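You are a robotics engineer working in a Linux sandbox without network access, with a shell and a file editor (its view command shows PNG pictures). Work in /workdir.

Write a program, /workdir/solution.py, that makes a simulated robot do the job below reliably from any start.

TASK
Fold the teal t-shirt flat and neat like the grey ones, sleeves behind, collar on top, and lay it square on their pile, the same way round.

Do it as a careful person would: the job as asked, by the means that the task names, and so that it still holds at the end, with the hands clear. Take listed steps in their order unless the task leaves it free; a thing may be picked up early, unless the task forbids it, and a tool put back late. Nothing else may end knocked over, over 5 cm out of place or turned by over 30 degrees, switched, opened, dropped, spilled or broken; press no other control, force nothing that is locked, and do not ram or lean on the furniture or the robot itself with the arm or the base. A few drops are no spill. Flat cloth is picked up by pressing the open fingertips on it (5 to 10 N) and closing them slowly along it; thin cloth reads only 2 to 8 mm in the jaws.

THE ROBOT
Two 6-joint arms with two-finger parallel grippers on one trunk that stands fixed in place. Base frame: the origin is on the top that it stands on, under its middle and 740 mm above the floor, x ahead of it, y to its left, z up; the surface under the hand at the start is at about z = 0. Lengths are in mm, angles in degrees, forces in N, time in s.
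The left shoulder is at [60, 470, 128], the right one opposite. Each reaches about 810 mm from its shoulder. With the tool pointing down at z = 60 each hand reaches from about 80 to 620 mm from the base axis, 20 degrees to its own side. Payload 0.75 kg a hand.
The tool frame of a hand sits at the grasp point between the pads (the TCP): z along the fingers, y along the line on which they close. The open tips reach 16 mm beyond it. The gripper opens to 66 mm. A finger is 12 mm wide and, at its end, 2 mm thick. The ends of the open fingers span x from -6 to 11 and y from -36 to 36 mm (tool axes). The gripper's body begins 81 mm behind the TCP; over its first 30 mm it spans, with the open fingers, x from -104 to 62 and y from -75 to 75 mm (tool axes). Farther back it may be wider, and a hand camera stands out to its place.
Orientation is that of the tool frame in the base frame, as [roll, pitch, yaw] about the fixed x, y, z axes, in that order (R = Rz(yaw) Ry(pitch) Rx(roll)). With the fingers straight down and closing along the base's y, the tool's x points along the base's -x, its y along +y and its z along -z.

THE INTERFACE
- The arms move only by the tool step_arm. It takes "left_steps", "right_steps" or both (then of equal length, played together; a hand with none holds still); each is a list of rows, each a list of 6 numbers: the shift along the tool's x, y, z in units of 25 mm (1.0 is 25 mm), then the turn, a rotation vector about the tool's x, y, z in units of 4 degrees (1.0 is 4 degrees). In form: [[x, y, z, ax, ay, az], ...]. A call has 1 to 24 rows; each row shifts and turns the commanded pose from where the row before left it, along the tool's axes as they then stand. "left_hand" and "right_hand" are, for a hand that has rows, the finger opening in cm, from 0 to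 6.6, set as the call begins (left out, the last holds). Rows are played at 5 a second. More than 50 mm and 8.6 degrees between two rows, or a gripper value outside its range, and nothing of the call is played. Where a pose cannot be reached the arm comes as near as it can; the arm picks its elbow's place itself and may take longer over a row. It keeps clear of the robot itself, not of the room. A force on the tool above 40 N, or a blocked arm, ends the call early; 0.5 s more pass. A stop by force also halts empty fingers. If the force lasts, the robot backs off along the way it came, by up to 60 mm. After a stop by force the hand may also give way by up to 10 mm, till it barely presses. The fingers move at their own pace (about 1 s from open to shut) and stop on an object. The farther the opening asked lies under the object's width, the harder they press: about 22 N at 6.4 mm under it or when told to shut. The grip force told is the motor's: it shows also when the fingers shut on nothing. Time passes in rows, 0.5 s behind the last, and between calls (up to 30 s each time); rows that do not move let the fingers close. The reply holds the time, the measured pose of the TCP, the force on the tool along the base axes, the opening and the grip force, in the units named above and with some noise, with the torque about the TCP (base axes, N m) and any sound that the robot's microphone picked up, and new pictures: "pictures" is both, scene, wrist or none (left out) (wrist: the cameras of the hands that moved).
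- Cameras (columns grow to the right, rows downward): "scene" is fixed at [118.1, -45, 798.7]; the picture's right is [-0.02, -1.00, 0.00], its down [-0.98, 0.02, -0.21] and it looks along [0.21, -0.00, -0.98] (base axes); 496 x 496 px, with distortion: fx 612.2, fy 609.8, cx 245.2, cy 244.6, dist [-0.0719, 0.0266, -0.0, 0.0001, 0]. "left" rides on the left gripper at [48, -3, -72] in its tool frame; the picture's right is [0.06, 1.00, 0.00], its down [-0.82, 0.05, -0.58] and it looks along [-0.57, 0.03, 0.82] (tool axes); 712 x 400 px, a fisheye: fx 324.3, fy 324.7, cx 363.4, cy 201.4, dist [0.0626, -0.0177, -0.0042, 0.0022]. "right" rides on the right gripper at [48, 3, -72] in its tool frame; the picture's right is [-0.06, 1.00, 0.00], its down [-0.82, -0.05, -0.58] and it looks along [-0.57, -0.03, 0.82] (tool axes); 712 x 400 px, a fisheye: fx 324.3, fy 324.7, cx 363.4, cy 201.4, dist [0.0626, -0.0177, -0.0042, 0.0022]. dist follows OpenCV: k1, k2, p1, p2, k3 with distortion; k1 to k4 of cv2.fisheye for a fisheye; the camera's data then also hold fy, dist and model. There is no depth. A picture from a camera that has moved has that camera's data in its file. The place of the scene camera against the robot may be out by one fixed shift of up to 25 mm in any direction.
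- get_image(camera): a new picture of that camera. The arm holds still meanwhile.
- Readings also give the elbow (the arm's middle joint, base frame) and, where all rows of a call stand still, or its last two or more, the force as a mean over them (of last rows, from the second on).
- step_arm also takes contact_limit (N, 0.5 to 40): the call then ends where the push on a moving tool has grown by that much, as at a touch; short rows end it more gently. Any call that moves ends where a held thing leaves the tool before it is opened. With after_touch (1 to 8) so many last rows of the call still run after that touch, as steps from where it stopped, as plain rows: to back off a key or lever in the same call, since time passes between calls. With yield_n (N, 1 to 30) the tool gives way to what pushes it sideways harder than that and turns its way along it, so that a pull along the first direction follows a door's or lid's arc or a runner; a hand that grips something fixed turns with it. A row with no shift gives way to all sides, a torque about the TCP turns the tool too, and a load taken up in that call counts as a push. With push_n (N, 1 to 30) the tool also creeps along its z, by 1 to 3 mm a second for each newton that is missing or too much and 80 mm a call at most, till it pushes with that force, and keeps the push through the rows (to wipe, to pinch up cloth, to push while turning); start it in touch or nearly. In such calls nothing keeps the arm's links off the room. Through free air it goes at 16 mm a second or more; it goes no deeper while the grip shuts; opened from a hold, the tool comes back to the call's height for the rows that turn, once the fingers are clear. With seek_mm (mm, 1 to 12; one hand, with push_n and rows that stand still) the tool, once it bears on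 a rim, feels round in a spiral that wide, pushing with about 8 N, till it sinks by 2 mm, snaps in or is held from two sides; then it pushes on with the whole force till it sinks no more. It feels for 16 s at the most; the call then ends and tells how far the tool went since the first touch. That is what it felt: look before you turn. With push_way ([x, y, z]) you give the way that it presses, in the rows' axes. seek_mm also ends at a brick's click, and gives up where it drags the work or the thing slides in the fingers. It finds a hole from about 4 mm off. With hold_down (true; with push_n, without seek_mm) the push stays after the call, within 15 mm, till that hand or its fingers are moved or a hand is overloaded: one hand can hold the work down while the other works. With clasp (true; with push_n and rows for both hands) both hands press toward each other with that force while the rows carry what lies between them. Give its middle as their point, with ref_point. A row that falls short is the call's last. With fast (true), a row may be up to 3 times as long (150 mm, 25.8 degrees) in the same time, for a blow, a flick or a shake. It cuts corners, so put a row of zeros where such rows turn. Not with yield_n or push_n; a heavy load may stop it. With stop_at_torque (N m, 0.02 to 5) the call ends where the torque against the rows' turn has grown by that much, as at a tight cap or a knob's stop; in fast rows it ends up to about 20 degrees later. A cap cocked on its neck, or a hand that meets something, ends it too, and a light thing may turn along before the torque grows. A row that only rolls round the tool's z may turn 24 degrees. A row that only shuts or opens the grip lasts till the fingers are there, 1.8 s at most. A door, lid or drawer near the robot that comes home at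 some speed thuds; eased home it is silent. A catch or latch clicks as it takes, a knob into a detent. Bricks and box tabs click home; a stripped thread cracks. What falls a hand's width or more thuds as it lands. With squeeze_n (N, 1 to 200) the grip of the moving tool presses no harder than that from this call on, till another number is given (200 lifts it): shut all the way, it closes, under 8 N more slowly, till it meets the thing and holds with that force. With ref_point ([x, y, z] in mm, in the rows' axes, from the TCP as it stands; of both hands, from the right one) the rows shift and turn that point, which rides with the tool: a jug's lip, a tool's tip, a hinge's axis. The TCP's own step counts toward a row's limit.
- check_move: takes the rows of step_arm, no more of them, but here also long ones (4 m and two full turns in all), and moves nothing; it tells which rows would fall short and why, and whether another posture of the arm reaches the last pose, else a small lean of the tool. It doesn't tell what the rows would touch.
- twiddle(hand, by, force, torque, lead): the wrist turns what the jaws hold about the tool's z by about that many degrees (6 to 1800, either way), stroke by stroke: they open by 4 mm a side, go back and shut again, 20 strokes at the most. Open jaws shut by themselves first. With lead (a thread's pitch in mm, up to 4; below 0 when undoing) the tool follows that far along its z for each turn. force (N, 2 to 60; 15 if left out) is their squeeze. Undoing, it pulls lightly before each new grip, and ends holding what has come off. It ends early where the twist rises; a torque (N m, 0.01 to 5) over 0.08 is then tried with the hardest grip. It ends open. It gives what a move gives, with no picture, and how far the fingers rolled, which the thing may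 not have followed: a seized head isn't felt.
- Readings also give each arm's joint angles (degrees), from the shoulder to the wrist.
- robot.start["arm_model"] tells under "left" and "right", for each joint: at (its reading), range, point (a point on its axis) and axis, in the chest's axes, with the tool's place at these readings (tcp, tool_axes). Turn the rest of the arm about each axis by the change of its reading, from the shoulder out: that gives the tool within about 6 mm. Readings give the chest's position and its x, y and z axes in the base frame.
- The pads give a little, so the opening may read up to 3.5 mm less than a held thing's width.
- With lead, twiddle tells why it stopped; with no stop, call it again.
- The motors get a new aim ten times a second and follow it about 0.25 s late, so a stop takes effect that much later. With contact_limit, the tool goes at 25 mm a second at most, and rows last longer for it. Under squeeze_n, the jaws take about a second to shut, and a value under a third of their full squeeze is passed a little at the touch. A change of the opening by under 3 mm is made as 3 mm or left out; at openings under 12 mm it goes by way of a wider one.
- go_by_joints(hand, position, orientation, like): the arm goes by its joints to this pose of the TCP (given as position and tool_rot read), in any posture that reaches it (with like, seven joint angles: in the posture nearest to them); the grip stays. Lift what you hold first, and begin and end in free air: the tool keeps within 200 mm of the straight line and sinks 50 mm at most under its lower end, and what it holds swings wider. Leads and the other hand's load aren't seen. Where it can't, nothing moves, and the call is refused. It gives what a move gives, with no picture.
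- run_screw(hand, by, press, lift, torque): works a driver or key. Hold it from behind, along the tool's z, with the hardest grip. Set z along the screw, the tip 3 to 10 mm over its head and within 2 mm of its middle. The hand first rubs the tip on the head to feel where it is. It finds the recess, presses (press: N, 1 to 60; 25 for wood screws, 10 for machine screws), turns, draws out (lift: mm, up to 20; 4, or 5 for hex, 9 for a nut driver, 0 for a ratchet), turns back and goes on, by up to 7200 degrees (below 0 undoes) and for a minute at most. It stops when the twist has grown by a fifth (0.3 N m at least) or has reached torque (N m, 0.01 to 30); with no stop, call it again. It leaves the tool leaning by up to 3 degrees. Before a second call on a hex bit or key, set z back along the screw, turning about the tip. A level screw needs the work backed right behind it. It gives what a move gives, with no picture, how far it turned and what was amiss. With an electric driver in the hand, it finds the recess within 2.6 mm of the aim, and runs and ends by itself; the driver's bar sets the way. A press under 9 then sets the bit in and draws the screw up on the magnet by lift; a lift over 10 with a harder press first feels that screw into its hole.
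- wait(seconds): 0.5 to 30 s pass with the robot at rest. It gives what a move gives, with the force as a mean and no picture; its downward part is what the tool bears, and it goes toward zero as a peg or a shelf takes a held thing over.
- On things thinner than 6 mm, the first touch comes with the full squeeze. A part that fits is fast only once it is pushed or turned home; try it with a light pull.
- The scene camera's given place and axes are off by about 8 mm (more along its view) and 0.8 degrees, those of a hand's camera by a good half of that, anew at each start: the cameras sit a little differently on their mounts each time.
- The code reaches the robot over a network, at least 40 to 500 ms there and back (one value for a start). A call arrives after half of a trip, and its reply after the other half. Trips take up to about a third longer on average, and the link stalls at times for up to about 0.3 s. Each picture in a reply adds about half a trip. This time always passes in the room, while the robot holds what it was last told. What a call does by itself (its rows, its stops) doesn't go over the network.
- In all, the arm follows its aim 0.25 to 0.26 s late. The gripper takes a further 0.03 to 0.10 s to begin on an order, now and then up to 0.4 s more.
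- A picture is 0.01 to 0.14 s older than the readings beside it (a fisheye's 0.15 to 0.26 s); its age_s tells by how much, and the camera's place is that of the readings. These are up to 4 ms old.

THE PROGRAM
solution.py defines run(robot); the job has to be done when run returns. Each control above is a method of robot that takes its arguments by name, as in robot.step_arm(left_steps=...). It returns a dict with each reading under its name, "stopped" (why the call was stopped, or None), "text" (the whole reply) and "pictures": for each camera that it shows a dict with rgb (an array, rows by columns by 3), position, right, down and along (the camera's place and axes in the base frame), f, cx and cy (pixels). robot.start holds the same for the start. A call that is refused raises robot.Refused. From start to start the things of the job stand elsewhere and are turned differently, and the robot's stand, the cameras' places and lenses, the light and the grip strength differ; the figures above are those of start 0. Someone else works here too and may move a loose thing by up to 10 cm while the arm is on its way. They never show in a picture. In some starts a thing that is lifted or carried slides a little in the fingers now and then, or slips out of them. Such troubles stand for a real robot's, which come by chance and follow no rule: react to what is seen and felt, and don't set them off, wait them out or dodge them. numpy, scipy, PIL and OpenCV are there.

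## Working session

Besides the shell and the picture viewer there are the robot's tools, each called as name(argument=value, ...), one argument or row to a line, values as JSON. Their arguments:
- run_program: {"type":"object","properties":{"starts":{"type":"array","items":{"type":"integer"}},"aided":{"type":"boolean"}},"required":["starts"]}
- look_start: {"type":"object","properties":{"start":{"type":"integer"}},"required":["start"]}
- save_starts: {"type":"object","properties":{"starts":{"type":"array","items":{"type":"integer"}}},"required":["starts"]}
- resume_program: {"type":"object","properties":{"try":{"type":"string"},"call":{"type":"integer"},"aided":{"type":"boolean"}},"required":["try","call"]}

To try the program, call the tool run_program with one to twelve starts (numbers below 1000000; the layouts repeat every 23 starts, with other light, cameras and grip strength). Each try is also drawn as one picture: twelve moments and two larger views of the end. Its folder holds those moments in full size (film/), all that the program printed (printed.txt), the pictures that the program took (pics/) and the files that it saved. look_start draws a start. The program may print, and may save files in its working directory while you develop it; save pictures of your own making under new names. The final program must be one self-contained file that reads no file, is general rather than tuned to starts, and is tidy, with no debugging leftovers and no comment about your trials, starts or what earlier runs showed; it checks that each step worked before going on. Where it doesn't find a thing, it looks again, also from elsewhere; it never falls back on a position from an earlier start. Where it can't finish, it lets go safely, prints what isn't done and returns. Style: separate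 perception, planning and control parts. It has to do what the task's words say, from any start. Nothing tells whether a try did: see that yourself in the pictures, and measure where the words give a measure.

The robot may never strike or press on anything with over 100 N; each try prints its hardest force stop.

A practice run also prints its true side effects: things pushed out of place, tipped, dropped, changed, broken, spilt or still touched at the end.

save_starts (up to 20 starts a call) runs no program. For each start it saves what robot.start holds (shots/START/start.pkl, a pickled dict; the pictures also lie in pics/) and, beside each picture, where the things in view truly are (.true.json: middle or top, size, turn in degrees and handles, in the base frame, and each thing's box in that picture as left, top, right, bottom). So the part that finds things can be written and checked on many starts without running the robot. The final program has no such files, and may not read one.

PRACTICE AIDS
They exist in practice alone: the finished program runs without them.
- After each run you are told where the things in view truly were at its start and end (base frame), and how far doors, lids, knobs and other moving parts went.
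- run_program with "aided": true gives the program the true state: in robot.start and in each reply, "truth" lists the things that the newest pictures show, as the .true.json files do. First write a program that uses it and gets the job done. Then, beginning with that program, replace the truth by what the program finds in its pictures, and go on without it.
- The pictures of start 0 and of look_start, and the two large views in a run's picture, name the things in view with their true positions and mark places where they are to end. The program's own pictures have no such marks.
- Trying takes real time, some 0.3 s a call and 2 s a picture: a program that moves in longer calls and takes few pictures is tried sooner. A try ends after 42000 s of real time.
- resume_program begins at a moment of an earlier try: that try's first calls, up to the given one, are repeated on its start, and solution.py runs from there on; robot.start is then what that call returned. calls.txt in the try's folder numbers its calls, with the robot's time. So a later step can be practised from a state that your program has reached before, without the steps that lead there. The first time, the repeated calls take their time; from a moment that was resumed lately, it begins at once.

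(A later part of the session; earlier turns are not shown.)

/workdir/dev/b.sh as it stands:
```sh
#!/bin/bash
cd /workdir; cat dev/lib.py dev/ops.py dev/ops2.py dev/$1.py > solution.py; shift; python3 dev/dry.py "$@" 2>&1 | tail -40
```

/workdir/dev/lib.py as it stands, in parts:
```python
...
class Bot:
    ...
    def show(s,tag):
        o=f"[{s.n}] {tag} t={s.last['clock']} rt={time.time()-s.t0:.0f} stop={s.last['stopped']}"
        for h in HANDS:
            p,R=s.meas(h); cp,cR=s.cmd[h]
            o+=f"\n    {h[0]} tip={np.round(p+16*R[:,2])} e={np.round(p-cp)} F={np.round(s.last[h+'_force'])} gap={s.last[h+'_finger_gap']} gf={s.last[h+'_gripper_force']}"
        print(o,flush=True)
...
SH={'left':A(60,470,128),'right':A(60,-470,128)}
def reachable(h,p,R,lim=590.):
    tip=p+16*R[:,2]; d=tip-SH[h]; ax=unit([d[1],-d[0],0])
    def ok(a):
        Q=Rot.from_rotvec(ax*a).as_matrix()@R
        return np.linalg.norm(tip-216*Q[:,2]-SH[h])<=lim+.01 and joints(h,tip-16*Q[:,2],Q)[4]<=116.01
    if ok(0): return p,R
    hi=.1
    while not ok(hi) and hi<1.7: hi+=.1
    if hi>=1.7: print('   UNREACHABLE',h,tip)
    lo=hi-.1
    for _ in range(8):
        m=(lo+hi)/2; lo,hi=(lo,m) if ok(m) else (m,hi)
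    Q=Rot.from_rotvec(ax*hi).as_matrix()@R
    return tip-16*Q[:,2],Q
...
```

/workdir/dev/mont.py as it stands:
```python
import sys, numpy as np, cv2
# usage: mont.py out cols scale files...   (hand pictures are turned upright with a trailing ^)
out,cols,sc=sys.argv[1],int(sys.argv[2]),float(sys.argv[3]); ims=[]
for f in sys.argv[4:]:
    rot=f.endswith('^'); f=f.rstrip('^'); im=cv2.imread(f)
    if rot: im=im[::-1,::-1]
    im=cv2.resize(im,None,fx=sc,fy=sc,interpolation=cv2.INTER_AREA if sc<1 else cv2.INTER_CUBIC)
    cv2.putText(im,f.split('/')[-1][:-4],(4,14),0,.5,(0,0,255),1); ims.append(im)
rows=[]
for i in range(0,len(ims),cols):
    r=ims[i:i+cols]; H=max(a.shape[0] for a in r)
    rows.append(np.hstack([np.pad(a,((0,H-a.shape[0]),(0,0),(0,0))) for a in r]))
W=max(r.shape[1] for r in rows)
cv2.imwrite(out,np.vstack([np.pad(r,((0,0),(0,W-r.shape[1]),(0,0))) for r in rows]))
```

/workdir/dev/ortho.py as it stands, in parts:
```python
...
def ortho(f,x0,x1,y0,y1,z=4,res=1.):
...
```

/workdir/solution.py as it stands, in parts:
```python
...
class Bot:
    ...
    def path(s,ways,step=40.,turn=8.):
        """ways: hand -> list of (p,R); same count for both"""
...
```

```bash
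cd /workdir; cat > tmp/chk.py <<'E'
import sys,pickle,json,numpy as np
src=open('/workdir/runs/028_start13/solution.py').read()
ns={}; exec(src,ns)
A,line,reachable,SH,joints,Bot,need,az,shirt_frame=[ns[k] for k in('A','line','reachable','SH','joints','Bot','need','az','shirt_frame')]
Rot=ns['Rot']
d=pickle.load(open('/workdir/runs/028_start13/cmds.pkl','rb'))
k=list(d)[6]; v=d[k]
t=json.load(open('/workdir/shots/13/pics/000_scene.true.json'))['things'][0]
n,a,l,L,yaw=shirt_frame(t)
ps=n+a*32+l*104; ph=n+a*(L-18)+l*102
D=np.linalg.norm(ph-ps); ang=az(ph-ps); c=(ps+ph)/2
pl=need('left',ph,ang); pr=0;Y=-85
P=lambda c,an,z,lean=0,p=pl:line(c,an,z,D,p,pr,lean,.4)
L_=[P((330,c[1]-70),ang+20,220),P((350,Y),60,390,-15,0),P((470,Y),90,405,-35,-10),P((555,Y),90,400,-40,-10)]
b=Bot.__new__(Bot); b.cmd={'left':(A(*k[1]),v['left'][1]),'right':(A(*k[2]),v['right'][1])}
Pp=b.path({'left':[x[0] for x in L_],'right':[x[1] for x in L_]},40,8)
Pp={h:[reachable(h,*x) for x in pp] for h,pp in Pp.items()}
Pp=b.path(Pp,48,8.4)
for i,((p,R),(q,Q)) in enumerate(zip(Pp['left'],Pp['right'])):
    print(i+1,p.round(),R[:,2].round(2),round(np.linalg.norm(p-200*R[:,2]-SH['left'])),joints('left',p,R).round(),q.round())
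E
python3 tmp/chk.py
```

```text
1 [551.  60.  78.] [ 0.42 -0.02 -0.91] 590 [  45.   53.   38.  -17.   71. -129.] [128.  33.  83.]
2 [547.  62. 110.] [ 0.44 -0.02 -0.9 ] 590 [  45.   50.   38.  -18.   74. -126.] [128.  12. 114.]
3 [541.  65. 141.] [ 0.47 -0.02 -0.88] 590 [  46.   47.   38.  -20.   75. -122.] [127.  -9. 144.]
4 [536.  67. 171.] [ 0.5  -0.02 -0.87] 590 [  47.   44.   38.  -21.   77. -118.] [127. -30. 175.]
5 [531.  70. 202.] [ 0.53 -0.03 -0.85] 590 [  47.   41.   38.  -22.   78. -114.] [126. -51. 205.]
6 [526.  72. 233.] [ 0.56 -0.05 -0.83] 590 [  48.   38.   38.  -23.   78. -111.] [125. -72. 236.]
7 [516.  77. 254.] [ 0.55 -0.08 -0.83] 590 [  47.   36.   38.  -20.   80. -107.] [140. -97. 257.]
8 [507.  81. 276.] [ 0.53 -0.12 -0.84] 590 [  47.   33.   38.  -18.   81. -103.] [ 154. -122.  278.]
9 [497.  86. 297.] [ 0.52 -0.16 -0.84] 590 [ 47.  31.  38. -16.  82. -98.] [ 168. -147.  300.]
10 [488.  91. 318.] [ 0.51 -0.2  -0.83] 590 [ 46.  29.  38. -13.  83. -94.] [ 183. -172.  321.]
11 [479.  95. 339.] [ 0.51 -0.25 -0.83] 590 [ 46.  26.  38. -11.  84. -90.] [ 197. -197.  342.]
12 [469. 100. 360.] [ 0.5  -0.29 -0.81] 590 [ 45.  24.  38.  -9.  84. -85.] [ 211. -222.  363.]
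13 [460. 104. 381.] [ 0.5  -0.34 -0.79] 590 [ 45.  21.  38.  -7.  84. -81.] [ 225. -248.  385.]
14 [450. 109. 402.] [ 0.5  -0.39 -0.77] 590 [ 44.  19.  38.  -4.  84. -76.] [ 239. -273.  406.]
15 [452. 113. 405.] [ 0.52 -0.37 -0.77] 590 [ 45.  19.  38.  -6.  84. -72.] [ 277. -278.  408.]
16 [454. 118. 407.] [ 0.54 -0.35 -0.77] 590 [ 45.  19.  38.  -8.  84. -68.] [ 314. -283.  411.]
17 [455. 122. 409.] [ 0.56 -0.32 -0.76] 590 [ 45.  18.  38. -10.  85. -63.] [ 352. -287.  413.]
18 [457. 126. 412.] [ 0.59 -0.29 -0.75] 590 [ 46.  18.  38. -12.  85. -59.] [ 390. -292.  415.]
19 [458. 131. 414.] [ 0.61 -0.26 -0.75] 590 [ 46.  18.  38. -15.  85. -55.] [ 427. -298.  418.]
20 [460. 135. 417.] [ 0.63 -0.23 -0.74] 590 [ 47.  18.  38. -18.  85. -51.] [ 463. -303.  419.]
21 [488. 136. 414.] [ 0.68 -0.24 -0.69] 590 [ 44.  20.  38. -18.  80. -52.] [ 491. -303.  417.]
22 [515. 136. 412.] [ 0.72 -0.25 -0.65] 590 [ 42.  21.  38. -18.  75. -52.] [ 518. -303.  415.]
23 [543. 136. 409.] [ 0.76 -0.26 -0.59] 590 [ 40.  23.  38. -19.  69. -53.] [ 545. -304.  413.]
```

```bash
cd /workdir; python3 - <<'E'
s=open('dev/lib.py').read()
s=s.replace("""e={np.round(p-cp)} F=""","""e={np.round(p-cp)} r={np.round(Rot.from_matrix(R@cR.T).as_rotvec(degrees=True),1)} w={np.linalg.norm(p-200*R[:,2]-SH[h]):.0f} F=""")
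s=s.replace("""def reachable(h,p,R,lim=590.):
    tip=p+16*R[:,2];""","""def reachable(h,p,R):
    tip=p+16*R[:,2]; lim=np.interp(tip[2],[30,150],[590,562]);""")
open('dev/lib.py','w').write(s)
E
dev/b.sh e20
```

```text
   TRUTH {'centre': [319, -33, 2], 'top_z': 8, 'own_corners': [[577, -217, 2], [580, 147, 3], [194, 242, 3], [190, -306, 3]], 'lies_open': 1, 'neck': [95, -31, 2]}
DRY n=24  l j5 19 j6 94 j7 -129..45 el 78 tilt 34 clear 152 pole 251 r j5 0 j6 92 j7 43..84 el 84 tilt 6 clear 218 pole 40
DRY n=2  l j5 17 j6 68 j7 -133..-131 el 48 tilt 24 clear 99 pole 315 r j5 0 j6 84 j7 84..84 el 54 tilt 0 clear 151 pole 40
DRY n=3  l j5 16 j6 69 j7 -133..-133 el 41 tilt 22 clear 67 pole 316 r j5 0 j6 81 j7 84..84 el 58 tilt 0 clear 113 pole 40
DRY n=1  l j5 16 j6 68 j7 -133..-133 el 40 tilt 22 clear 60 pole 316 r j5 0 j6 76 j7 84..84 el 58 tilt 0 clear 106 pole 40
DRY n=4  l j5 16 j6 68 j7 -133..-133 el 40 tilt 22 clear 60 pole 316 r j5 0 j6 76 j7 84..84 el 58 tilt 0 clear 106 pole 40
DRY n=3  l j5 16 j6 68 j7 -133..-133 el 40 tilt 22 clear 60 pole 316 r j5 0 j6 76 j7 84..84 el 58 tilt 0 clear 106 pole 40
DRY n=2  l j5 17 j6 69 j7 -133..-130 el 43 tilt 27 clear 81 pole 310 r j5 0 j6 81 j7 83..84 el 60 tilt 0 clear 132 pole 40
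DRY n=24  l j5 27 j6 70 j7 -125..-45 el 55 tilt 61 clear 118 pole 278 r j5 9 j6 116 j7 -67..80 el 78 tilt 46 clear 184 pole 21
DRY n=1  l j5 23 j6 52 j7 -46..-46 el 55 tilt 61 clear 366 pole 331 r j5 8 j6 72 j7 -67..-67 el 55 tilt 46 clear 405 pole 394
DRY n=12  l j5 36 j6 93 j7 -49..-19 el 74 tilt 37 clear 207 pole 195 r j5 8 j6 97 j7 -67..-56 el 107 tilt 12 clear 259 pole 331
DRY n=13  l j5 35 j6 92 j7 -17..8 el 101 tilt 31 clear 54 pole 46 r j5 11 j6 70 j7 -54..-19 el 150 tilt 9 clear 100 pole 193
DRY n=2  l j5 23 j6 77 j7 8..8 el 101 tilt 31 clear 54 pole 46 r j5 11 j6 44 j7 -19..-19 el 150 tilt 9 clear 100 pole 193
DRY n=10  l j5 22 j6 89 j7 -41..8 el 124 tilt 0 clear 88 pole 34 r j5 10 j6 111 j7 -45..-16 el 147 tilt 0 clear 134 pole 181
DRY n=9  l j5 0 j6 85 j7 -42..-36 el 119 tilt 0 clear 151 pole 273 r j5 0 j6 105 j7 -60..-44 el 119 tilt 0 clear 151 pole 349
DRY n=3  l j5 0 j6 66 j7 -42..-42 el 93 tilt 0 clear 113 pole 273 r j5 0 j6 57 j7 -60..-60 el 118 tilt 0 clear 113 pole 349
DRY n=1  l j5 0 j6 61 j7 -42..-42 el 93 tilt 0 clear 106 pole 273 r j5 0 j6 51 j7 -60..-60 el 119 tilt 0 clear 106 pole 349
DRY n=4  l j5 0 j6 61 j7 -42..-42 el 93 tilt 0 clear 106 pole 273 r j5 0 j6 51 j7 -60..-60 el 119 tilt 0 clear 106 pole 349
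DRY n=3  l j5 0 j6 61 j7 -42..-42 el 93 tilt 0 clear 106 pole 273 r j5 0 j6 51 j7 -60..-60 el 119 tilt 0 clear 106 pole 349
DRY n=2  l j5 0 j6 65 j7 -41..-40 el 94 tilt 0 clear 124 pole 255 r j5 0 j6 57 j7 -59..-58 el 120 tilt 0 clear 124 pole 330
DRY n=12  l j5 21 j6 98 j7 -40..-32 el 93 tilt 25 clear 152 pole 158 r j5 16 j6 100 j7 -59..-51 el 120 tilt 25 clear 152 pole 250
DRY n=16  l j5 24 j6 97 j7 -54..-35 el 90 tilt 35 clear 51 pole 169 r j5 17 j6 99 j7 -71..-54 el 116 tilt 35 clear 51 pole 261
DRY n=2  l j5 21 j6 97 j7 -54..-54 el 67 tilt 35 clear 51 pole 292 r j5 13 j6 89 j7 -71..-71 el 95 tilt 35 clear 51 pole 382
DRY n=11  l j5 21 j6 105 j7 -53..-40 el 119 tilt 0 clear 69 pole 303 r j5 12 j6 111 j7 -71..-45 el 110 tilt 0 clear 69 pole 391
```

run_program(
  starts=[13,0,2,3],
  aided=true,
)

```text
start 13: the program ran to its end; ended at 54 s after 23 calls; force stops 0; side effects: none; picture: runs/029_start13/film.png
truly, at the start (base frame, mm): teal t-shirt middle [319.0, -33.0, 2.0], its own corners (two of the hem, then the upper outer ends) [[577.0, -217.0, 2.0], [580.0, 147.0, 3.0], [194.0, 242.0, 3.0], [190.0, -306.0, 3.0]], the middle of its top edge [95.0, -31.0, 2.0], 100% lying open; folded grey t-shirt middle [430.0, 408.0, 31.0], turned 91.0 degrees; folded grey t-shirt middle [422.0, 403.0, 10.0], turned 89.0 degrees
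truly, at the end (base frame, mm): teal t-shirt middle [255.0, -112.0, 10.0], its own corners (two of the hem, then the upper outer ends) [[280.0, 145.0, 4.0], [217.0, 141.0, 2.0], [322.0, -231.0, 1.0], [234.0, -239.0, 9.0]], the middle of its top edge [270.0, -324.0, 2.0], 51% lying open; folded grey t-shirt middle [430.0, 408.0, 31.0], turned 91.0 degrees; folded grey t-shirt middle [422.0, 403.0, 10.0], turned 89.0 degrees
 0.5  0.5 -0.6] w=455 F=[-2.  1.  0.] gap=25.5 gf=0.1
    r tip=[ 379. -289.    9.] e=[-1. -1.  0.] r=[-0.   0.1  0.3] w=380 F=[1. 1. 1.] gap=25.8 gf=0.1
[17] press t=34.5 rt=206 stop=None
    l tip=[365. 143.   3.] e=[ 1. -1. -6.] r=[-0.2 -0.1 -0.5] w=455 F=[-3.  2. 11.] gap=25.8 gf=0.1
    r tip=[ 381. -288.    2.] e=[-0.  0. -7.] r=[ 0.2 -0.2  0.2] w=379 F=[-2. -1.  9.] gap=25.8 gf=0.0
[18] close t=40.4 rt=296 stop=None
    l tip=[364. 142.   3.] e=[ 0. -2. -6.] r=[-0.3 -0.2 -0.6] w=455 F=[-1.  2. 10.] gap=2.8 gf=5.4
    r tip=[ 381. -288.    2.] e=[ 0.  1. -7.] r=[ 0.3 -0.3  0.2] w=379 F=[-1.  0. 10.] gap=5.3 gf=3.6
[19] lift t=41.9 rt=314 stop=None
    l tip=[342. 145.  30.] e=[ -3.   1. -15.] r=[ 1.   0.9 -0.7] w=451 F=[ 3. -4. -2.] gap=2.5 gf=4.9
    r tip=[ 360. -291.   33.] e=[  1.  -2. -12.] r=[-0.5  1.1  0.1] w=374 F=[ 4.  3. -2.] gap=3.4 gf=26.9
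   TRUTH {'centre': [299, -107, 8], 'top_z': 42, 'own_corners': [[400, 152, 8], [215, 142, 2], [317, -231, 1], [513, -233, 6]], 'lies_open': 0.71, 'neck': [284, -325, 2]}
[20] lift t=44.9 rt=349 stop=None
    l tip=[194. 139. 188.] e=[ 4.  1. -2.] r=[ 1.6  0.6 -0.3] w=477 F=[ 1. -1. -2.] gap=2.5 gf=4.8
    r tip=[ 204. -296.  192.] e=[-1. -1.  2.] r=[-1.3  1.   0.4] w=396 F=[ 0.  0. -2.] gap=3.1 gf=27.3
   TRUTH {'centre': [202, -114, 73], 'top_z': 201, 'own_corners': [[209, 139, 123], [216, 141, 2], [317, -230, 1], [220, -244, 28]], 'lies_open': 0.28, 'neck': [193, -330, 101]}
[21] lay t=49.0 rt=397 stop=None
    l tip=[348. 143.  25.] e=[-7. -1. 10.] r=[ 0.4  0.3 -0.2] w=530 F=[-4.  3.  0.] gap=2.5 gf=4.6
    r tip=[ 362. -288.   18.] e=[-8.  1.  3.] r=[-0.4  0.7  0.1] w=472 F=[-4. -2. -0.] gap=3.1 gf=26.8
   TRUTH {'centre': [257, -112, 12], 'top_z': 40, 'own_corners': [[288, 148, 10], [217, 141, 2], [322, -231, 1], [235, -240, 9]], 'lies_open': 0.5, 'neck': [272, -323, 2]}
[22] open t=51.3 rt=421 stop=None
    l tip=[348. 143.  25.] e=[-7. -1. 10.] r=[ 0.4  0.3 -0.2] w=530 F=[-3.  2.  0.] gap=21.6 gf=0.1
    r tip=[ 362. -288.   18.] e=[-8.  1.  3.] r=[-0.4  0.7  0.1] w=472 F=[0. 0. 0.] gap=22.1 gf=0.1
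[23] up t=54.3 rt=430 stop=None
    l tip=[259. 397. 212.] e=[-1. -3. 12.] r=[-0.2  0.2 -0.4] w=368 F=[ 2. -0.  1.] gap=21.6 gf=0.1
    r tip=[ 219. -466.  300.] e=[-0.  4.  0.] r=[0.3 1.1 0.5] w=421 F=[ 0.  1. -2.] gap=22.1 gf=0.0
   TRUTH {'centre': [255, -112, 10], 'top_z': 36, 'own_corners': [[280, 145, 4], [217, 141, 2], [322, -231, 1], [234, -239, 9]], 'lies_open': 0.51, 'neck': [270, -324, 2]}

start 0: the program ran to its end; ended at 63 s after 23 calls; force stops 0; side effects: none; picture: runs/029_start0/film.png
truly, at the start (base frame, mm): teal t-shirt middle [317.0, -9.0, 2.0], its own corners (two of the hem, then the upper outer ends) [[592.0, -167.0, 2.0], [559.0, 196.0, 3.0], [166.0, 253.0, 3.0], [216.0, -294.0, 3.0]], the middle of its top edge [94.0, -29.0, 2.0], 100% lying open; folded grey t-shirt middle [430.0, 408.0, 31.0], turned 91.0 degrees; folded grey t-shirt middle [422.0, 403.0, 10.0], turned 89.0 degrees
truly, at the end (base frame, mm): teal t-shirt middle [298.0, -326.0, 23.0], its own corners (two of the hem, then the upper outer ends) [[402.0, -153.0, 2.0], [314.0, -391.0, 2.0], [319.0, -358.0, 22.0], [230.0, -397.0, 1.0]], the middle of its top edge [258.0, -425.0, 10.0], 24% lying open
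[-3.  3.  1.] gap=26.0 gf=0.0
    r tip=[ 357. -375.    8.] e=[ 0.  1. -1.] r=[-0.1  0.1 -0.2] w=327 F=[-1.  0.  2.] gap=26.2 gf=0.1
[17] press t=41.6 rt=310 stop=None
    l tip=[469.  42.  -1.] e=[  1.  -2. -10.] r=[ 0.1  0.3 -0.3] w=592 F=[ 3. -2.  9.] gap=26.2 gf=0.6
    r tip=[ 358. -374.    4.] e=[ 1.  1. -5.] r=[ 0.1 -0.1 -0.2] w=326 F=[-2. -0. 10.] gap=26.2 gf=0.0
[18] close t=43.5 rt=356 stop=None
    l tip=[465.  41.  -1.] e=[ -2.  -3. -10.] r=[ 0.3  0.7 -0.3] w=591 F=[-1.  0.  6.] gap=0.0 gf=16.3
    r tip=[ 358. -374.    4.] e=[ 2.  1. -5.] r=[ 0.1 -0.3 -0.2] w=325 F=[ 0.  1. 10.] gap=4.4 gf=13.8
[19] lift t=45.1 rt=391 stop=None
    l tip=[453.  52.  26.] e=[  4.   3. -19.] r=[ 1.3  1.4 -0.3] w=590 F=[ 6. -8. -1.] gap=0.0 gf=15.9
    r tip=[ 335. -372.   37.] e=[-1. -3. -8.] r=[-0.3  0.6 -0.2] w=320 F=[ 3.  1. -2.] gap=3.6 gf=22.3
   TRUTH {'centre': [389, -312, 17], 'top_z': 49, 'own_corners': [[419, -142, 2], [394, -394, 2], [344, -362, 12], [483, -386, 1]], 'lies_open': 0.32, 'neck': [257, -390, 2]}
[20] lift t=48.2 rt=435 stop=None
    l tip=[302.  86. 197.] e=[ 3. -3.  7.] r=[ 1.5  1.  -0.3] w=574 F=[ 2. -4.  0.] gap=0.0 gf=16.0
    r tip=[ 188. -331.  189.] e=[ 1. -1. -1.] r=[-0.8  0.9 -0.1] w=357 F=[-0. -0. -2.] gap=3.4 gf=22.4
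   TRUTH {'centre': [262, -309, 71], 'top_z': 201, 'own_corners': [[402, -153, 2], [309, -391, 2], [188, -326, 165], [195, -372, 38]], 'lies_open': 0.22, 'neck': [148, -380, 116]}
[21] lay t=52.5 rt=482 stop=None
    l tip=[452.  47.  22.] e=[-7.  1.  7.] r=[ 0.8  1.1 -0.6] w=591 F=[-4.  3.  1.] gap=0.0 gf=15.9
    r tip=[ 340. -369.   19.] e=[-6.  3.  4.] r=[-0.1  0.8 -0.1] w=413 F=[-3. -1.  1.] gap=3.4 gf=21.8
   TRUTH {'centre': [302, -326, 23], 'top_z': 74, 'own_corners': [[402, -153, 2], [314, -391, 2], [323, -356, 15], [231, -397, 1]], 'lies_open': 0.23, 'neck': [264, -420, 8]}
[22] open t=58.6 rt=528 stop=None
    l tip=[453.  46.  22.] e=[-5.  0.  7.] r=[ 0.6  0.8 -0.4] w=591 F=[ 1. -2.  1.] gap=22.1 gf=0.0
    r tip=[ 340. -370.   18.] e=[-5.  2.  3.] r=[-0.2  0.7  0. ] w=413 F=[-2.  1.  0.] gap=22.5 gf=0.1
[23] up t=63.0 rt=542 stop=None
    l tip=[261. 401. 208.] e=[1. 1. 8.] r=[-0.1  0.4 -0.6] w=365 F=[ 2. -1.  1.] gap=22.1 gf=0.1
    r tip=[ 220. -467.  298.] e=[ 0.  3. -2.] r=[0.3 1.3 0.3] w=420 F=[-0.  1. -1.] gap=22.5 gf=0.0
   TRUTH {'centre': [298, -326, 23], 'top_z': 75, 'own_corners': [[402, -153, 2], [314, -391, 2], [319, -358, 22], [230, -397, 1]], 'lies_open': 0.24, 'neck': [258, -425, 10]}

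start 2: the program ran to its end; ended at 49 s after 22 calls; force stops 0; side effects: none; picture: runs/029_start2/film.png
truly, at the start (base frame, mm): teal t-shirt middle [300.0, -49.0, 2.0], its own corners (two of the hem, then the upper outer ends) [[602.0, -146.0, 2.0], [495.0, 202.0, 3.0], [98.0, 176.0, 2.0], [260.0, -348.0, 3.0]], the middle of its top edge [86.0, -115.0, 2.0], 100% lying open; folded grey t-shirt middle [430.0, 408.0, 31.0], turned 91.0 degrees; folded grey t-shirt middle [422.0, 403.0, 10.0], turned 89.0 degrees
truly, at the end (base frame, mm): teal t-shirt middle [280.0, -149.0, 13.0], its own corners (two of the hem, then the upper outer ends) [[443.0, 4.0, 2.0], [272.0, 111.0, 2.0], [296.0, -247.0, 1.0], [288.0, -295.0, 1.0]], the middle of its top edge [292.0, -339.0, 10.0], 54% lying open; folded grey t-shirt middle [422.0, 403.0, 10.0], turned 89.0 degrees
=[ 0.1  0.2 -0.4] w=461 F=[ 1. -1.  1.] gap=26.3 gf=0.0
    r tip=[ 400. -285.    9.] e=[-0. -0. -0.] r=[-0.1  0.3  0.2] w=400 F=[0. 0. 1.] gap=26.3 gf=0.1
[16] press t=34.1 rt=176 stop=None
    l tip=[374. 146.   2.] e=[ 2. -2. -7.] r=[-0.3 -0.1 -0.5] w=460 F=[-1.  0. 12.] gap=26.6 gf=0.9
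    r tip=[ 401. -284.    2.] e=[ 0.  1. -7.] r=[ 0.  -0.1  0.3] w=399 F=[-1. -2. 12.] gap=26.3 gf=0.9
[17] close t=36.0 rt=202 stop=None
    l tip=[372. 142.   2.] e=[-1. -6. -7.] r=[-0.6 -0.1 -0.9] w=460 F=[-2. -2. 12.] gap=0.0 gf=24.6
    r tip=[ 402. -282.    2.] e=[ 1.  2. -7.] r=[ 0.2 -0.5  0.4] w=399 F=[-0. -1. 13.] gap=2.6 gf=22.5
[18] lift t=37.0 rt=214 stop=None
    l tip=[356. 153.  30.] e=[  3.   7. -15.] r=[ 0.6  0.9 -0.4] w=454 F=[ 3. -3. -1.] gap=0.0 gf=25.1
    r tip=[ 379. -289.   33.] e=[ -1.  -2. -12.] r=[-0.4  0.7  0.5] w=389 F=[ 3.  2. -2.] gap=2.6 gf=21.4
   TRUTH {'centre': [322, -112, 9], 'top_z': 42, 'own_corners': [[439, 125, 2], [247, 139, 2], [298, -244, 1], [523, -222, 9]], 'lies_open': 0.74, 'neck': [304, -329, 2]}
[19] lift t=40.0 rt=246 stop=None
    l tip=[200. 139. 189.] e=[ 2.  1. -1.] r=[ 2.1  0.8 -0.4] w=481 F=[ 0.  0. -2.] gap=0.0 gf=24.9
    r tip=[ 225. -296.  190.] e=[-0. -1. -1.] r=[-0.9  1.   0.2] w=407 F=[ 1.  2. -2.] gap=2.2 gf=21.2
   TRUTH {'centre': [259, -149, 42], 'top_z': 194, 'own_corners': [[443, 4, 2], [273, 111, 2], [296, -247, 1], [267, -300, 37]], 'lies_open': 0.47, 'neck': [209, -330, 97]}
[20] lay t=43.9 rt=292 stop=None
    l tip=[358. 146.  21.] e=[-5. -1.  6.] r=[ 0.5  0.7 -0.4] w=535 F=[-5.  3.  1.] gap=0.0 gf=24.3
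    r tip=[ 384. -282.   21.] e=[-6.  3.  6.] r=[-0.4  0.3  0.4] w=495 F=[-6. -2. -1.] gap=2.2 gf=21.4
   TRUTH {'centre': [281, -149, 14], 'top_z': 62, 'own_corners': [[443, 4, 2], [272, 111, 2], [296, -247, 1], [288, -295, 1]], 'lies_open': 0.53, 'neck': [295, -332, 14]}
[21] open t=46.2 rt=316 stop=None
    l tip=[358. 146.  22.] e=[-5. -1.  7.] r=[ 0.5  0.8 -0.5] w=535 F=[-2.  1.  0.] gap=21.8 gf=0.0
    r tip=[ 384. -282.   20.] e=[-6.  3.  5.] r=[-0.5  0.5  0.4] w=495 F=[-4. -0. -0.] gap=22.2 gf=0.1
[22] up t=49.2 rt=327 stop=None
    l tip=[260. 394. 211.] e=[ 0. -6. 10.] r=[-0.1  0.3 -0.3] w=368 F=[2. 0. 1.] gap=21.8 gf=0.0
    r tip=[ 220. -469.  301.] e=[-0.  1.  1.] r=[0.1 1.  0.8] w=422 F=[-0.  0. -2.] gap=22.2 gf=0.0
   TRUTH {'centre': [280, -149, 13], 'top_z': 62, 'own_corners': [[443, 4, 2], [272, 111, 2], [296, -247, 1], [288, -295, 1]], 'lies_open': 0.54, 'neck': [292, -339, 10]}

start 3: the program crashed; ended at 53 s after 18 calls; force stops 0; side effects: teal tee is still touched; picture: runs/029_start3/film.png
truly, at the start (base frame, mm): teal t-shirt middle [334.0, -75.0, 2.0], its own corners (two of the hem, then the upper outer ends) [[620.0, -213.0, 2.0], [561.0, 147.0, 3.0], [165.0, 176.0, 3.0], [253.0, -366.0, 3.0]], the middle of its top edge [113.0, -111.0, 2.0], 100% lying open; folded grey t-shirt middle [430.0, 408.0, 31.0], turned 91.0 degrees; folded grey t-shirt middle [422.0, 403.0, 10.0], turned 89.0 degrees
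truly, at the end (base frame, mm): teal t-shirt middle [302.0, -112.0, 7.0], its own corners (two of the hem, then the upper outer ends) [[447.0, 142.0, 13.0], [235.0, 147.0, 1.0], [324.0, -230.0, 1.0], [510.0, -257.0, 2.0]], the middle of its top edge [279.0, -331.0, 2.0], 72% lying open; folded grey t-shirt middle [422.0, 403.0, 10.0], turned 89.0 degrees; folded grey t-shirt middle [430.0, 408.0, 31.0], turned 91.0 degrees
0.6 0. ] w=475 F=[-2.  3.  0.] gap=26.1 gf=0.0
    r tip=[ 370. -304.   58.] e=[-7. -8.  4.] r=[-0.4  1.1 -0.1] w=385 F=[-2. -1.  1.] gap=26.1 gf=0.0
[14] low t=42.3 rt=343 stop=None
    l tip=[369. 140.  17.] e=[-1.  3.  1.] r=[ 0.1  0.2 -0.1] w=465 F=[ 1. -0.  1.] gap=26.1 gf=0.1
    r tip=[ 376. -300.   24.] e=[-2. -3.  8.] r=[-0.   0.3  0.1] w=376 F=[1. 0. 1.] gap=26.1 gf=0.0
[15] settle t=43.4 rt=346 stop=None
    l tip=[368. 138.   7.] e=[-2.  1. -2.] r=[ 0.4  0.5 -0.4] w=465 F=[-1.  1.  1.] gap=26.1 gf=0.0
    r tip=[ 377. -297.    9.] e=[-1. -0.  0.] r=[-0.1  0.3  0. ] w=375 F=[2. 1. 2.] gap=26.1 gf=0.1
[16] press t=45.1 rt=367 stop=None
    l tip=[370. 135.   3.] e=[ 1. -1. -6.] r=[-0.3 -0.1 -0.4] w=465 F=[-1.  1. 11.] gap=26.1 gf=0.1
    r tip=[ 378. -296.    3.] e=[ 1.  1. -6.] r=[0.1 0.  0. ] w=374 F=[-2. -1. 14.] gap=26.4 gf=0.1
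[17] close t=51.3 rt=442 stop=None
    l tip=[371. 134.   3.] e=[ 1. -2. -6.] r=[-0.4 -0.3 -0.4] w=464 F=[-0.  0. 12.] gap=7.6 gf=2.8
    r tip=[ 378. -296.    3.] e=[ 1.  1. -6.] r=[0.1 0.  0.1] w=374 F=[-1. -0. 14.] gap=7.6 gf=4.3
[18] lift t=53.2 rt=459 stop=stopped in row 2 (left hand): the held thing left the tool; the commanded pose is now the measured one
    l tip=[348. 139.  27.] e=[ -2.   3. -18.] r=[ 0.9  0.9 -0.4] w=458 F=[-1.  2.  0.] gap=0.0 gf=8.8
    r tip=[ 354. -297.   34.] e=[ -2.   0. -11.] r=[-0.4  0.8  0. ] w=366 F=[1. 1. 0.] gap=3.6 gf=22.3
   TEXT stopped in row 2 (left hand): the held thing left the tool; the commanded pose is now the measured one
Traceback (most recent call last):
  File "solution.py", line 268, in run
    c2(b,n,az(h-n)+np.degrees(np.arctan2(182,483)))
    ~~^^^^^^^^^^^^^^^^^^^^^^^^^^^^^^^^^^^^^^^^^^^^^
  File "solution.py", line 259, in c2
    tseq(b,'lift',[P(20,45)],step=25)
    ~~~~^^^^^^^^^^^^^^^^^^^^^^^^^^^^^
  File "solution.py", line 232, in tseq
    track(b); return seq(b,tag,L_,**k)
                     ~~~^^^^^^^^^^^^^^
  File "solution.py", line 150, in seq
    r=b.go(tag,left=[x[0] for x in L_],right=[x[1] for x in L_],**k); b.truth(r); return r
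  File "solution.py", line 84, in go
    return s.play(P,tag,**k)
           ~~~~~~^^^^^^^^^^^
  File "solution.py", line 64, in play
    raise RuntimeError('call ended early')
RuntimeError: call ended early
```

```bash
cd /workdir; cat dev/all.sh dev/sc.sh dev/ortho.py; for s in 13 0 2 3; do ls runs/029_start$s/pics | grep scene.png | tr '\n' ' '; echo; done; grep -A2 "close" runs/029_start*/printed.txt | cut -c1-200
```

```text
#!/bin/bash
# all.sh RUN cols scale [filter] : every picture of a run (hand pictures upright)
R=$(ls -d /workdir/runs/$1_*); F=""
for f in $(ls $R/pics/*.png | grep -E "${4:-.}"); do case $f in *scene.png) F="$F $f";; *) F="$F $f^";; esac; done
rm -f /workdir/tmp/a.png; python3 /workdir/dev/mont.py /workdir/tmp/a.png $2 $3 $F
#!/bin/bash
# sc.sh RUN count x0 x1 y0 y1 z res : ortho views of the last scene pictures
R=$(ls -d /workdir/runs/$1_*); N=$(ls $R/pics | grep scene.png | tail -$2 | sed "s/^/$1:/; s/.png//"); shift; shift; python3 /workdir/dev/ortho.py "$@" $N
import sys, json, glob, numpy as np, cv2
def project(cam,P):
    d=P-np.array(cam['position']); X=d@np.array(cam['right']); Y=d@np.array(cam['down']); Z=d@np.array(cam['along'])
    k=cam['dist']
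    if cam['model']=='fisheye':
        r=np.hypot(X,Y)+1e-9; t=np.arctan2(r,Z); td=t*(1+k[0]*t**2+k[1]*t**4+k[2]*t**6+k[3]*t**8); x=X/r*td; y=Y/r*td
        x=np.where(t<1.35,x,1e3)
    else:
        x=X/Z; y=Y/Z; r2=x*x+y*y; g=1+k[0]*r2+k[1]*r2*r2; x=x*g; y=y*g
    return cam['f']*x+cam['cx'],cam['fy']*y+cam['cy']
def ortho(f,x0,x1,y0,y1,z=4,res=1.):
    cam=json.load(open(f[:-4]+'.json')); im=cv2.imread(f)
    xs=np.arange(x1,x0,-res); ys=np.arange(y1,y0,-res); X,Y=np.meshgrid(xs,ys,indexing='ij')
    u,v=project(cam,np.stack([X,Y,0*X+z],-1))
    o=cv2.remap(im,u.astype('f4'),v.astype('f4'),cv2.INTER_CUBIC)
    for x in range(int(np.ceil(x0/100))*100,int(x1),100):
        cv2.putText(o,str(x),(0,int((x1-x)/res)),0,.4,(0,0,255))
        for y in range(int(np.ceil(y0/100))*100,int(y1),100):
            cv2.drawMarker(o,(int((y1-y)/res),int((x1-x)/res)),(0,0,255),0,6)
            cv2.putText(o,str(y),(int((y1-y)/res),10),0,.4,(0,0,255))
    cv2.putText(o,f.split('/')[-1][:-4],(30,o.shape[0]-5),0,.45,(255,255,255))
    return o
if __name__=='__main__':
    # ortho.py x0 x1 y0 y1 z res run:name ...
    a=[float(v) for v in sys.argv[1:7]]; ims=[]
    for s in sys.argv[7:]:
        r,n=s.split(':'); ims.append(ortho(glob.glob(f'/workdir/runs/{r}_*/pics/{n}.png')[0],*a))
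    c=max(1,1500//ims[0].shape[1]); c=min(c,len(ims))
    while len(ims)%c: ims.append(0*ims[0])
    cv2.imwrite('/workdir/tmp/o.png',np.vstack([np.hstack(ims[i:i+c]) for i in range(0,len(ims),c)]))
000_scene.png 012_scene.png 013_scene.png 014_scene.png 016_scene.png 025_scene.png 026_scene.png 028_scene.png 
000_scene.png 012_scene.png 013_scene.png 014_scene.png 016_scene.png 024_scene.png 025_scene.png 028_scene.png 
000_scene.png 010_scene.png 011_scene.png 012_scene.png 014_scene.png 022_scene.png 023_scene.png 025_scene.png 
000_scene.png 011_scene.png 012_scene.png 013_scene.png 015_scene.png 
runs/029_start0/printed.txt:[6] close t=16.1 rt=73 stop=None
runs/029_start0/printed.txt-    l tip=[551. 114.   2.] e=[ 3. -0. -7.] r=[ 0.2  0.4 -0.4] w=589 F=[0. 0. 2.] gap=0.0 gf=12.4
runs/029_start0/printed.txt-    r tip=[116.  78.   1.] e=[-0.  0. -8.] r=[-0.1 -0.   0.2] w=558 F=[ 0. -1.  9.] gap=5.2 gf=4.4
--
runs/029_start0/printed.txt:[18] close t=43.5 rt=356 stop=None
runs/029_start0/printed.txt-    l tip=[465.  41.  -1.] e=[ -2.  -3. -10.] r=[ 0.3  0.7 -0.3] w=591 F=[-1.  0.  6.] gap=0.0 gf=16.3
runs/029_start0/printed.txt-    r tip=[ 358. -374.    4.] e=[ 2.  1. -5.] r=[ 0.1 -0.3 -0.2] w=325 F=[ 0.  1. 10.] gap=4.4 gf=13.8
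--
runs/029_start13/printed.txt:[6] close t=11.5 rt=33 stop=None
runs/029_start13/printed.txt-    l tip=[567.  63.   3.] e=[ 6. -5. -6.] r=[-0.  -0.2 -0.8] w=592 F=[ 2. -3. 10.] gap=3.1 gf=25.0
runs/029_start13/printed.txt-    r tip=[127.  74.   7.] e=[-1.  2. -2.] r=[ 0.2 -0.1  0.4] w=556 F=[ 0.  4. 11.] gap=2.0 gf=21.6
--
runs/029_start13/printed.txt:[18] close t=40.4 rt=296 stop=None
runs/029_start13/printed.txt-    l tip=[364. 142.   3.] e=[ 0. -2. -6.] r=[-0.3 -0.2 -0.6] w=455 F=[-1.  2. 10.] gap=2.8 gf=5.4
runs/029_start13/printed.txt-    r tip=[ 381. -288.    2.] e=[ 0.  1. -7.] r=[ 0.3 -0.3  0.2] w=379 F=[-1.  0. 10.] gap=5.3 gf=3.6
--
runs/029_start2/printed.txt:[6] close t=11.6 rt=31 stop=None
runs/029_start2/printed.txt-    l tip=[502. 118.   3.] e=[ 1. -2. -6.] r=[-0.1 -0.1 -0.3] w=572 F=[-1.  1.  8.] gap=1.9 gf=24.9
runs/029_start2/printed.txt-    r tip=[86. -5.  1.] e=[-0.  1. -8.] r=[ 0.2 -0.2  0.6] w=473 F=[-0. -1. 11.] gap=1.9 gf=31.7
--
runs/029_start2/printed.txt:[17] close t=36.0 rt=202 stop=None
runs/029_start2/printed.txt-    l tip=[372. 142.   2.] e=[-1. -6. -7.] r=[-0.6 -0.1 -0.9] w=460 F=[-2. -2. 12.] gap=0.0 gf=24.6
runs/029_start2/printed.txt-    r tip=[ 402. -282.    2.] e=[ 1.  2. -7.] r=[ 0.2 -0.5  0.4] w=399 F=[-0. -1. 13.] gap=2.6 gf=22.5
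--
runs/029_start3/printed.txt:[6] close t=17.5 rt=109 stop=None
runs/029_start3/printed.txt-    l tip=[561.  63.   3.] e=[ 4. -2. -6.] r=[ 0.2  0.2 -0.8] w=591 F=[-6.  5.  4.] gap=5.3 gf=5.9
runs/029_start3/printed.txt-    r tip=[129.  -2.   2.] e=[ 1.  1. -8.] r=[-0.1  0.1 -0. ] w=482 F=[ 0. -1.  8.] gap=5.0 gf=6.3
--
runs/029_start3/printed.txt:[17] close t=51.3 rt=442 stop=None
runs/029_start3/printed.txt-    l tip=[371. 134.   3.] e=[ 1. -2. -6.] r=[-0.4 -0.3 -0.4] w=464 F=[-0.  0. 12.] gap=7.6 gf=2.8
runs/029_start3/printed.txt-    r tip=[ 378. -296.    3.] e=[ 1.  1. -6.] r=[0.1 0.  0.1] w=374 F=[-1. -0. 14.] gap=7.6 gf=4.3
```

```bash
cd /workdir; python3 dev/ortho.py 50 620 -480 250 4 1.6 029:016_scene 2>/dev/null; sed -i 's#glob.glob(f./workdir/runs/{r}_\*/pics/{n}.png.)\[0\]#glob.glob(f"/workdir/runs/{r.replace(chr(46),chr(95)+chr(115)+chr(116)+chr(97)+chr(114)+chr(116))}{chr(95)+chr(42) if chr(46) not in r else str()}/pics/{n}.png")[0]#' dev/ortho.py; python3 - <<'E'
s=open('/workdir/dev/ortho.py').read()
i=s.index("        r,n=s.split(':')"); j=s.index("    c=max(1,1500")
s=s[:i]+"""        r,n=s.split(':'); d=r.replace('.','_start') if '.' in r else r+'_*'
        ims.append(ortho(glob.glob(f'/workdir/runs/{d}/pics/{n}*.png')[0],*a)); cv2.putText(ims[-1],r,(160,ims[-1].shape[0]-5),0,.45,(255,255,255))
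"""+s[j:]
open('/workdir/dev/ortho.py','w').write(s)
E
python3 dev/ortho.py 50 620 -480 250 4 1.5 029.13:016_scene 029.13:028_scene 029.0:016_scene 029.2:014_scene 029.2:025_scene 029.3:015_scene; cat runs/029_start0/calls.txt | head -8; sed -n 1,40p runs/029_start0/printed.txt | cut -c1-200
```

```text
1 5.4 s step_arm
2 6.5 s step_arm
3 7.8 s step_arm
4 8.7 s step_arm
5 10.1 s step_arm
6 16.1 s step_arm
7 17.4 s step_arm
8 22.9 s step_arm
   TRUTH {'centre': [317, -9, 2], 'top_z': 8, 'own_corners': [[592, -167, 2], [559, 196, 3], [166, 253, 3], [216, -294, 3]], 'lies_open': 1, 'neck': [94, -29, 2]}
[1] pre t=5.4 rt=2 stop=None
    l tip=[547. 117. 130.] e=[-1.  2.  0.] r=[0.7 1.  0.1] w=569 F=[-4.  2.  0.] gap=65.9 gf=0.0
    r tip=[115.  75. 127.] e=[-2. -2. -3.] r=[-1.5  0.1  0.3] w=568 F=[-0. -5. -1.] gap=65.9 gf=0.1
[2] over t=6.5 rt=3 stop=None
    l tip=[548. 114.  54.] e=[-0. -1.  0.] r=[ 0.3  0.8 -0.4] w=587 F=[-5.  5. -2.] gap=26.0 gf=0.0
    r tip=[114.  74.  56.] e=[-2. -3.  2.] r=[-0.4  0.1  0.2] w=567 F=[0. 0. 0.] gap=26.0 gf=0.2
[3] low t=7.8 rt=4 stop=None
    l tip=[548. 114.  15.] e=[-1. -0. -1.] r=[ 0.5  0.7 -0.3] w=590 F=[-7.  5. -0.] gap=26.0 gf=0.1
    r tip=[115.  78.  15.] e=[-2.  0. -1.] r=[-0.6  0.   0.2] w=562 F=[-0.  1.  2.] gap=26.0 gf=0.1
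[4] settle t=8.7 rt=5 stop=None
    l tip=[548. 114.  12.] e=[-1. -1.  3.] r=[ 0.3  0.6 -0.4] w=590 F=[ 1. -1.  2.] gap=26.0 gf=0.0
    r tip=[115.  77.  10.] e=[-2. -1.  1.] r=[-0.6  0.   0.3] w=560 F=[-0.  1.  0.] gap=26.0 gf=0.0
[5] press t=10.1 rt=11 stop=None
    l tip=[549. 112.   3.] e=[ 1. -2. -6.] r=[ 0.3  0.4 -0.6] w=589 F=[-0. -1.  3.] gap=26.0 gf=0.0
    r tip=[116.  78.   2.] e=[-1.  1. -8.] r=[-0.2 -0.   0.3] w=559 F=[ 0.  0. 10.] gap=25.6 gf=0.1
[6] close t=16.1 rt=73 stop=None
    l tip=[551. 114.   2.] e=[ 3. -0. -7.] r=[ 0.2  0.4 -0.4] w=589 F=[0. 0. 2.] gap=0.0 gf=12.4
    r tip=[116.  78.   1.] e=[-0.  0. -8.] r=[-0.1 -0.   0.2] w=558 F=[ 0. -1.  9.] gap=5.2 gf=4.4
[7] lift t=17.4 rt=84 stop=None
    l tip=[549. 102.  39.] e=[ -1.   2. -21.] r=[ 1.6  2.  -0.4] w=585 F=[ 8. -7.  0.] gap=0.0 gf=12.2
    r tip=[118.  59.  37.] e=[  0.  -3. -23.] r=[-2.5  0.3  0.2] w=556 F=[ 0.  2. -2.] gap=5.0 gf=4.4
   TRUTH {'centre': [312, -10, 4], 'top_z': 48, 'own_corners': [[586, -167, 2], [551, 197, 5], [151, 225, 2], [206, -285, 2]], 'lies_open': 1, 'neck': [91, -21, 2]}
[8] lift t=22.9 rt=149 stop=None
    l tip=[553. 128. 419.] e=[-1. -3. 19.] r=[ 0.2  0.5 -0.5] w=577 F=[ 0. -0.  2.] gap=0.0 gf=12.8
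    r tip=[ 556. -298.  418.] e=[ 2.  4. 19.] r=[-0.2  0.6 -0. ] w=580 F=[-1.  0.  1.] gap=4.2 gf=3.1
[9] lift t=23.7 rt=157 stop=None
    l tip=[553. 128. 419.] e=[-1. -3. 19.] r=[ 0.1  0.4 -0.6] w=577 F=[ 1. -0.  2.] gap=0.0 gf=12.5
    r tip=[ 557. -298.  417.] e=[ 2.  4. 18.] r=[-0.2  0.7  0.1] w=580 F=[2. 0. 2.] gap=4.2 gf=2.3
   TRUTH {'centre': [544, -303, 165], 'top_z': 422, 'own_corners': [[467, -139, 2], [452, -385, 2], [549, -357, 232], [575, -375, 51]], 'lies_open': 0.21, 'neck': [537, -351, 336]}
[10] lay1 t=27.0 rt=193 stop=None
    l tip=[366. 133. 180.] e=[1. 1. 0.] r=[ 0.1  0.3 -0.5] w=483 F=[ 1. -1.  0.] gap=0.0 gf=12.3
    r tip=[ 367. -303.  180.] e=[ 2. -1. -0.] r=[-0.7  1.3 -0.2] w=412 F=[3. 2. 1.] gap=4.2 gf=2.4
   TRUTH {'centre': [472, -302, 34], 'top_z': 193, 'own_corners': [[468, -138, 2], [443, -390, 2], [395, -342, 5], [562, -373, 1]], 'lies_open': 0.27, 'neck': [356, -351, 101]}
[11] lay2 t=30.4 rt=239 stop=None
    l tip=[182. 134.  22.] e=[2. 2. 6.] r=[ 0.2 -0.2 -0.3] w=383 F=[-0.  0.  2.] gap=0.0 gf=12.4
    r tip=[ 179. -302.   20.] e=[-1. -1.  4.] r=[0.  0.2 0. ] w=217 F=[1. 0. 1.] gap=4.2 gf=2.6
   TRUTH {'centre': [394, -309, 15], 'top_z': 43, 'own_corners': [[419, -141, 2], [396, -395, 2], [338, -353, 1], [514, -373, 1]], 'lies_open': 0.33, 'neck': [246, -377, 6]}
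[12] open t=32.1 rt=257 stop=None
    l tip=[181. 134.  21.] e=[1. 2. 5.] r=[ 0.2 -0.1 -0.3] w=383 F=[-0. -0.  2.] gap=22.1 gf=0.1
```

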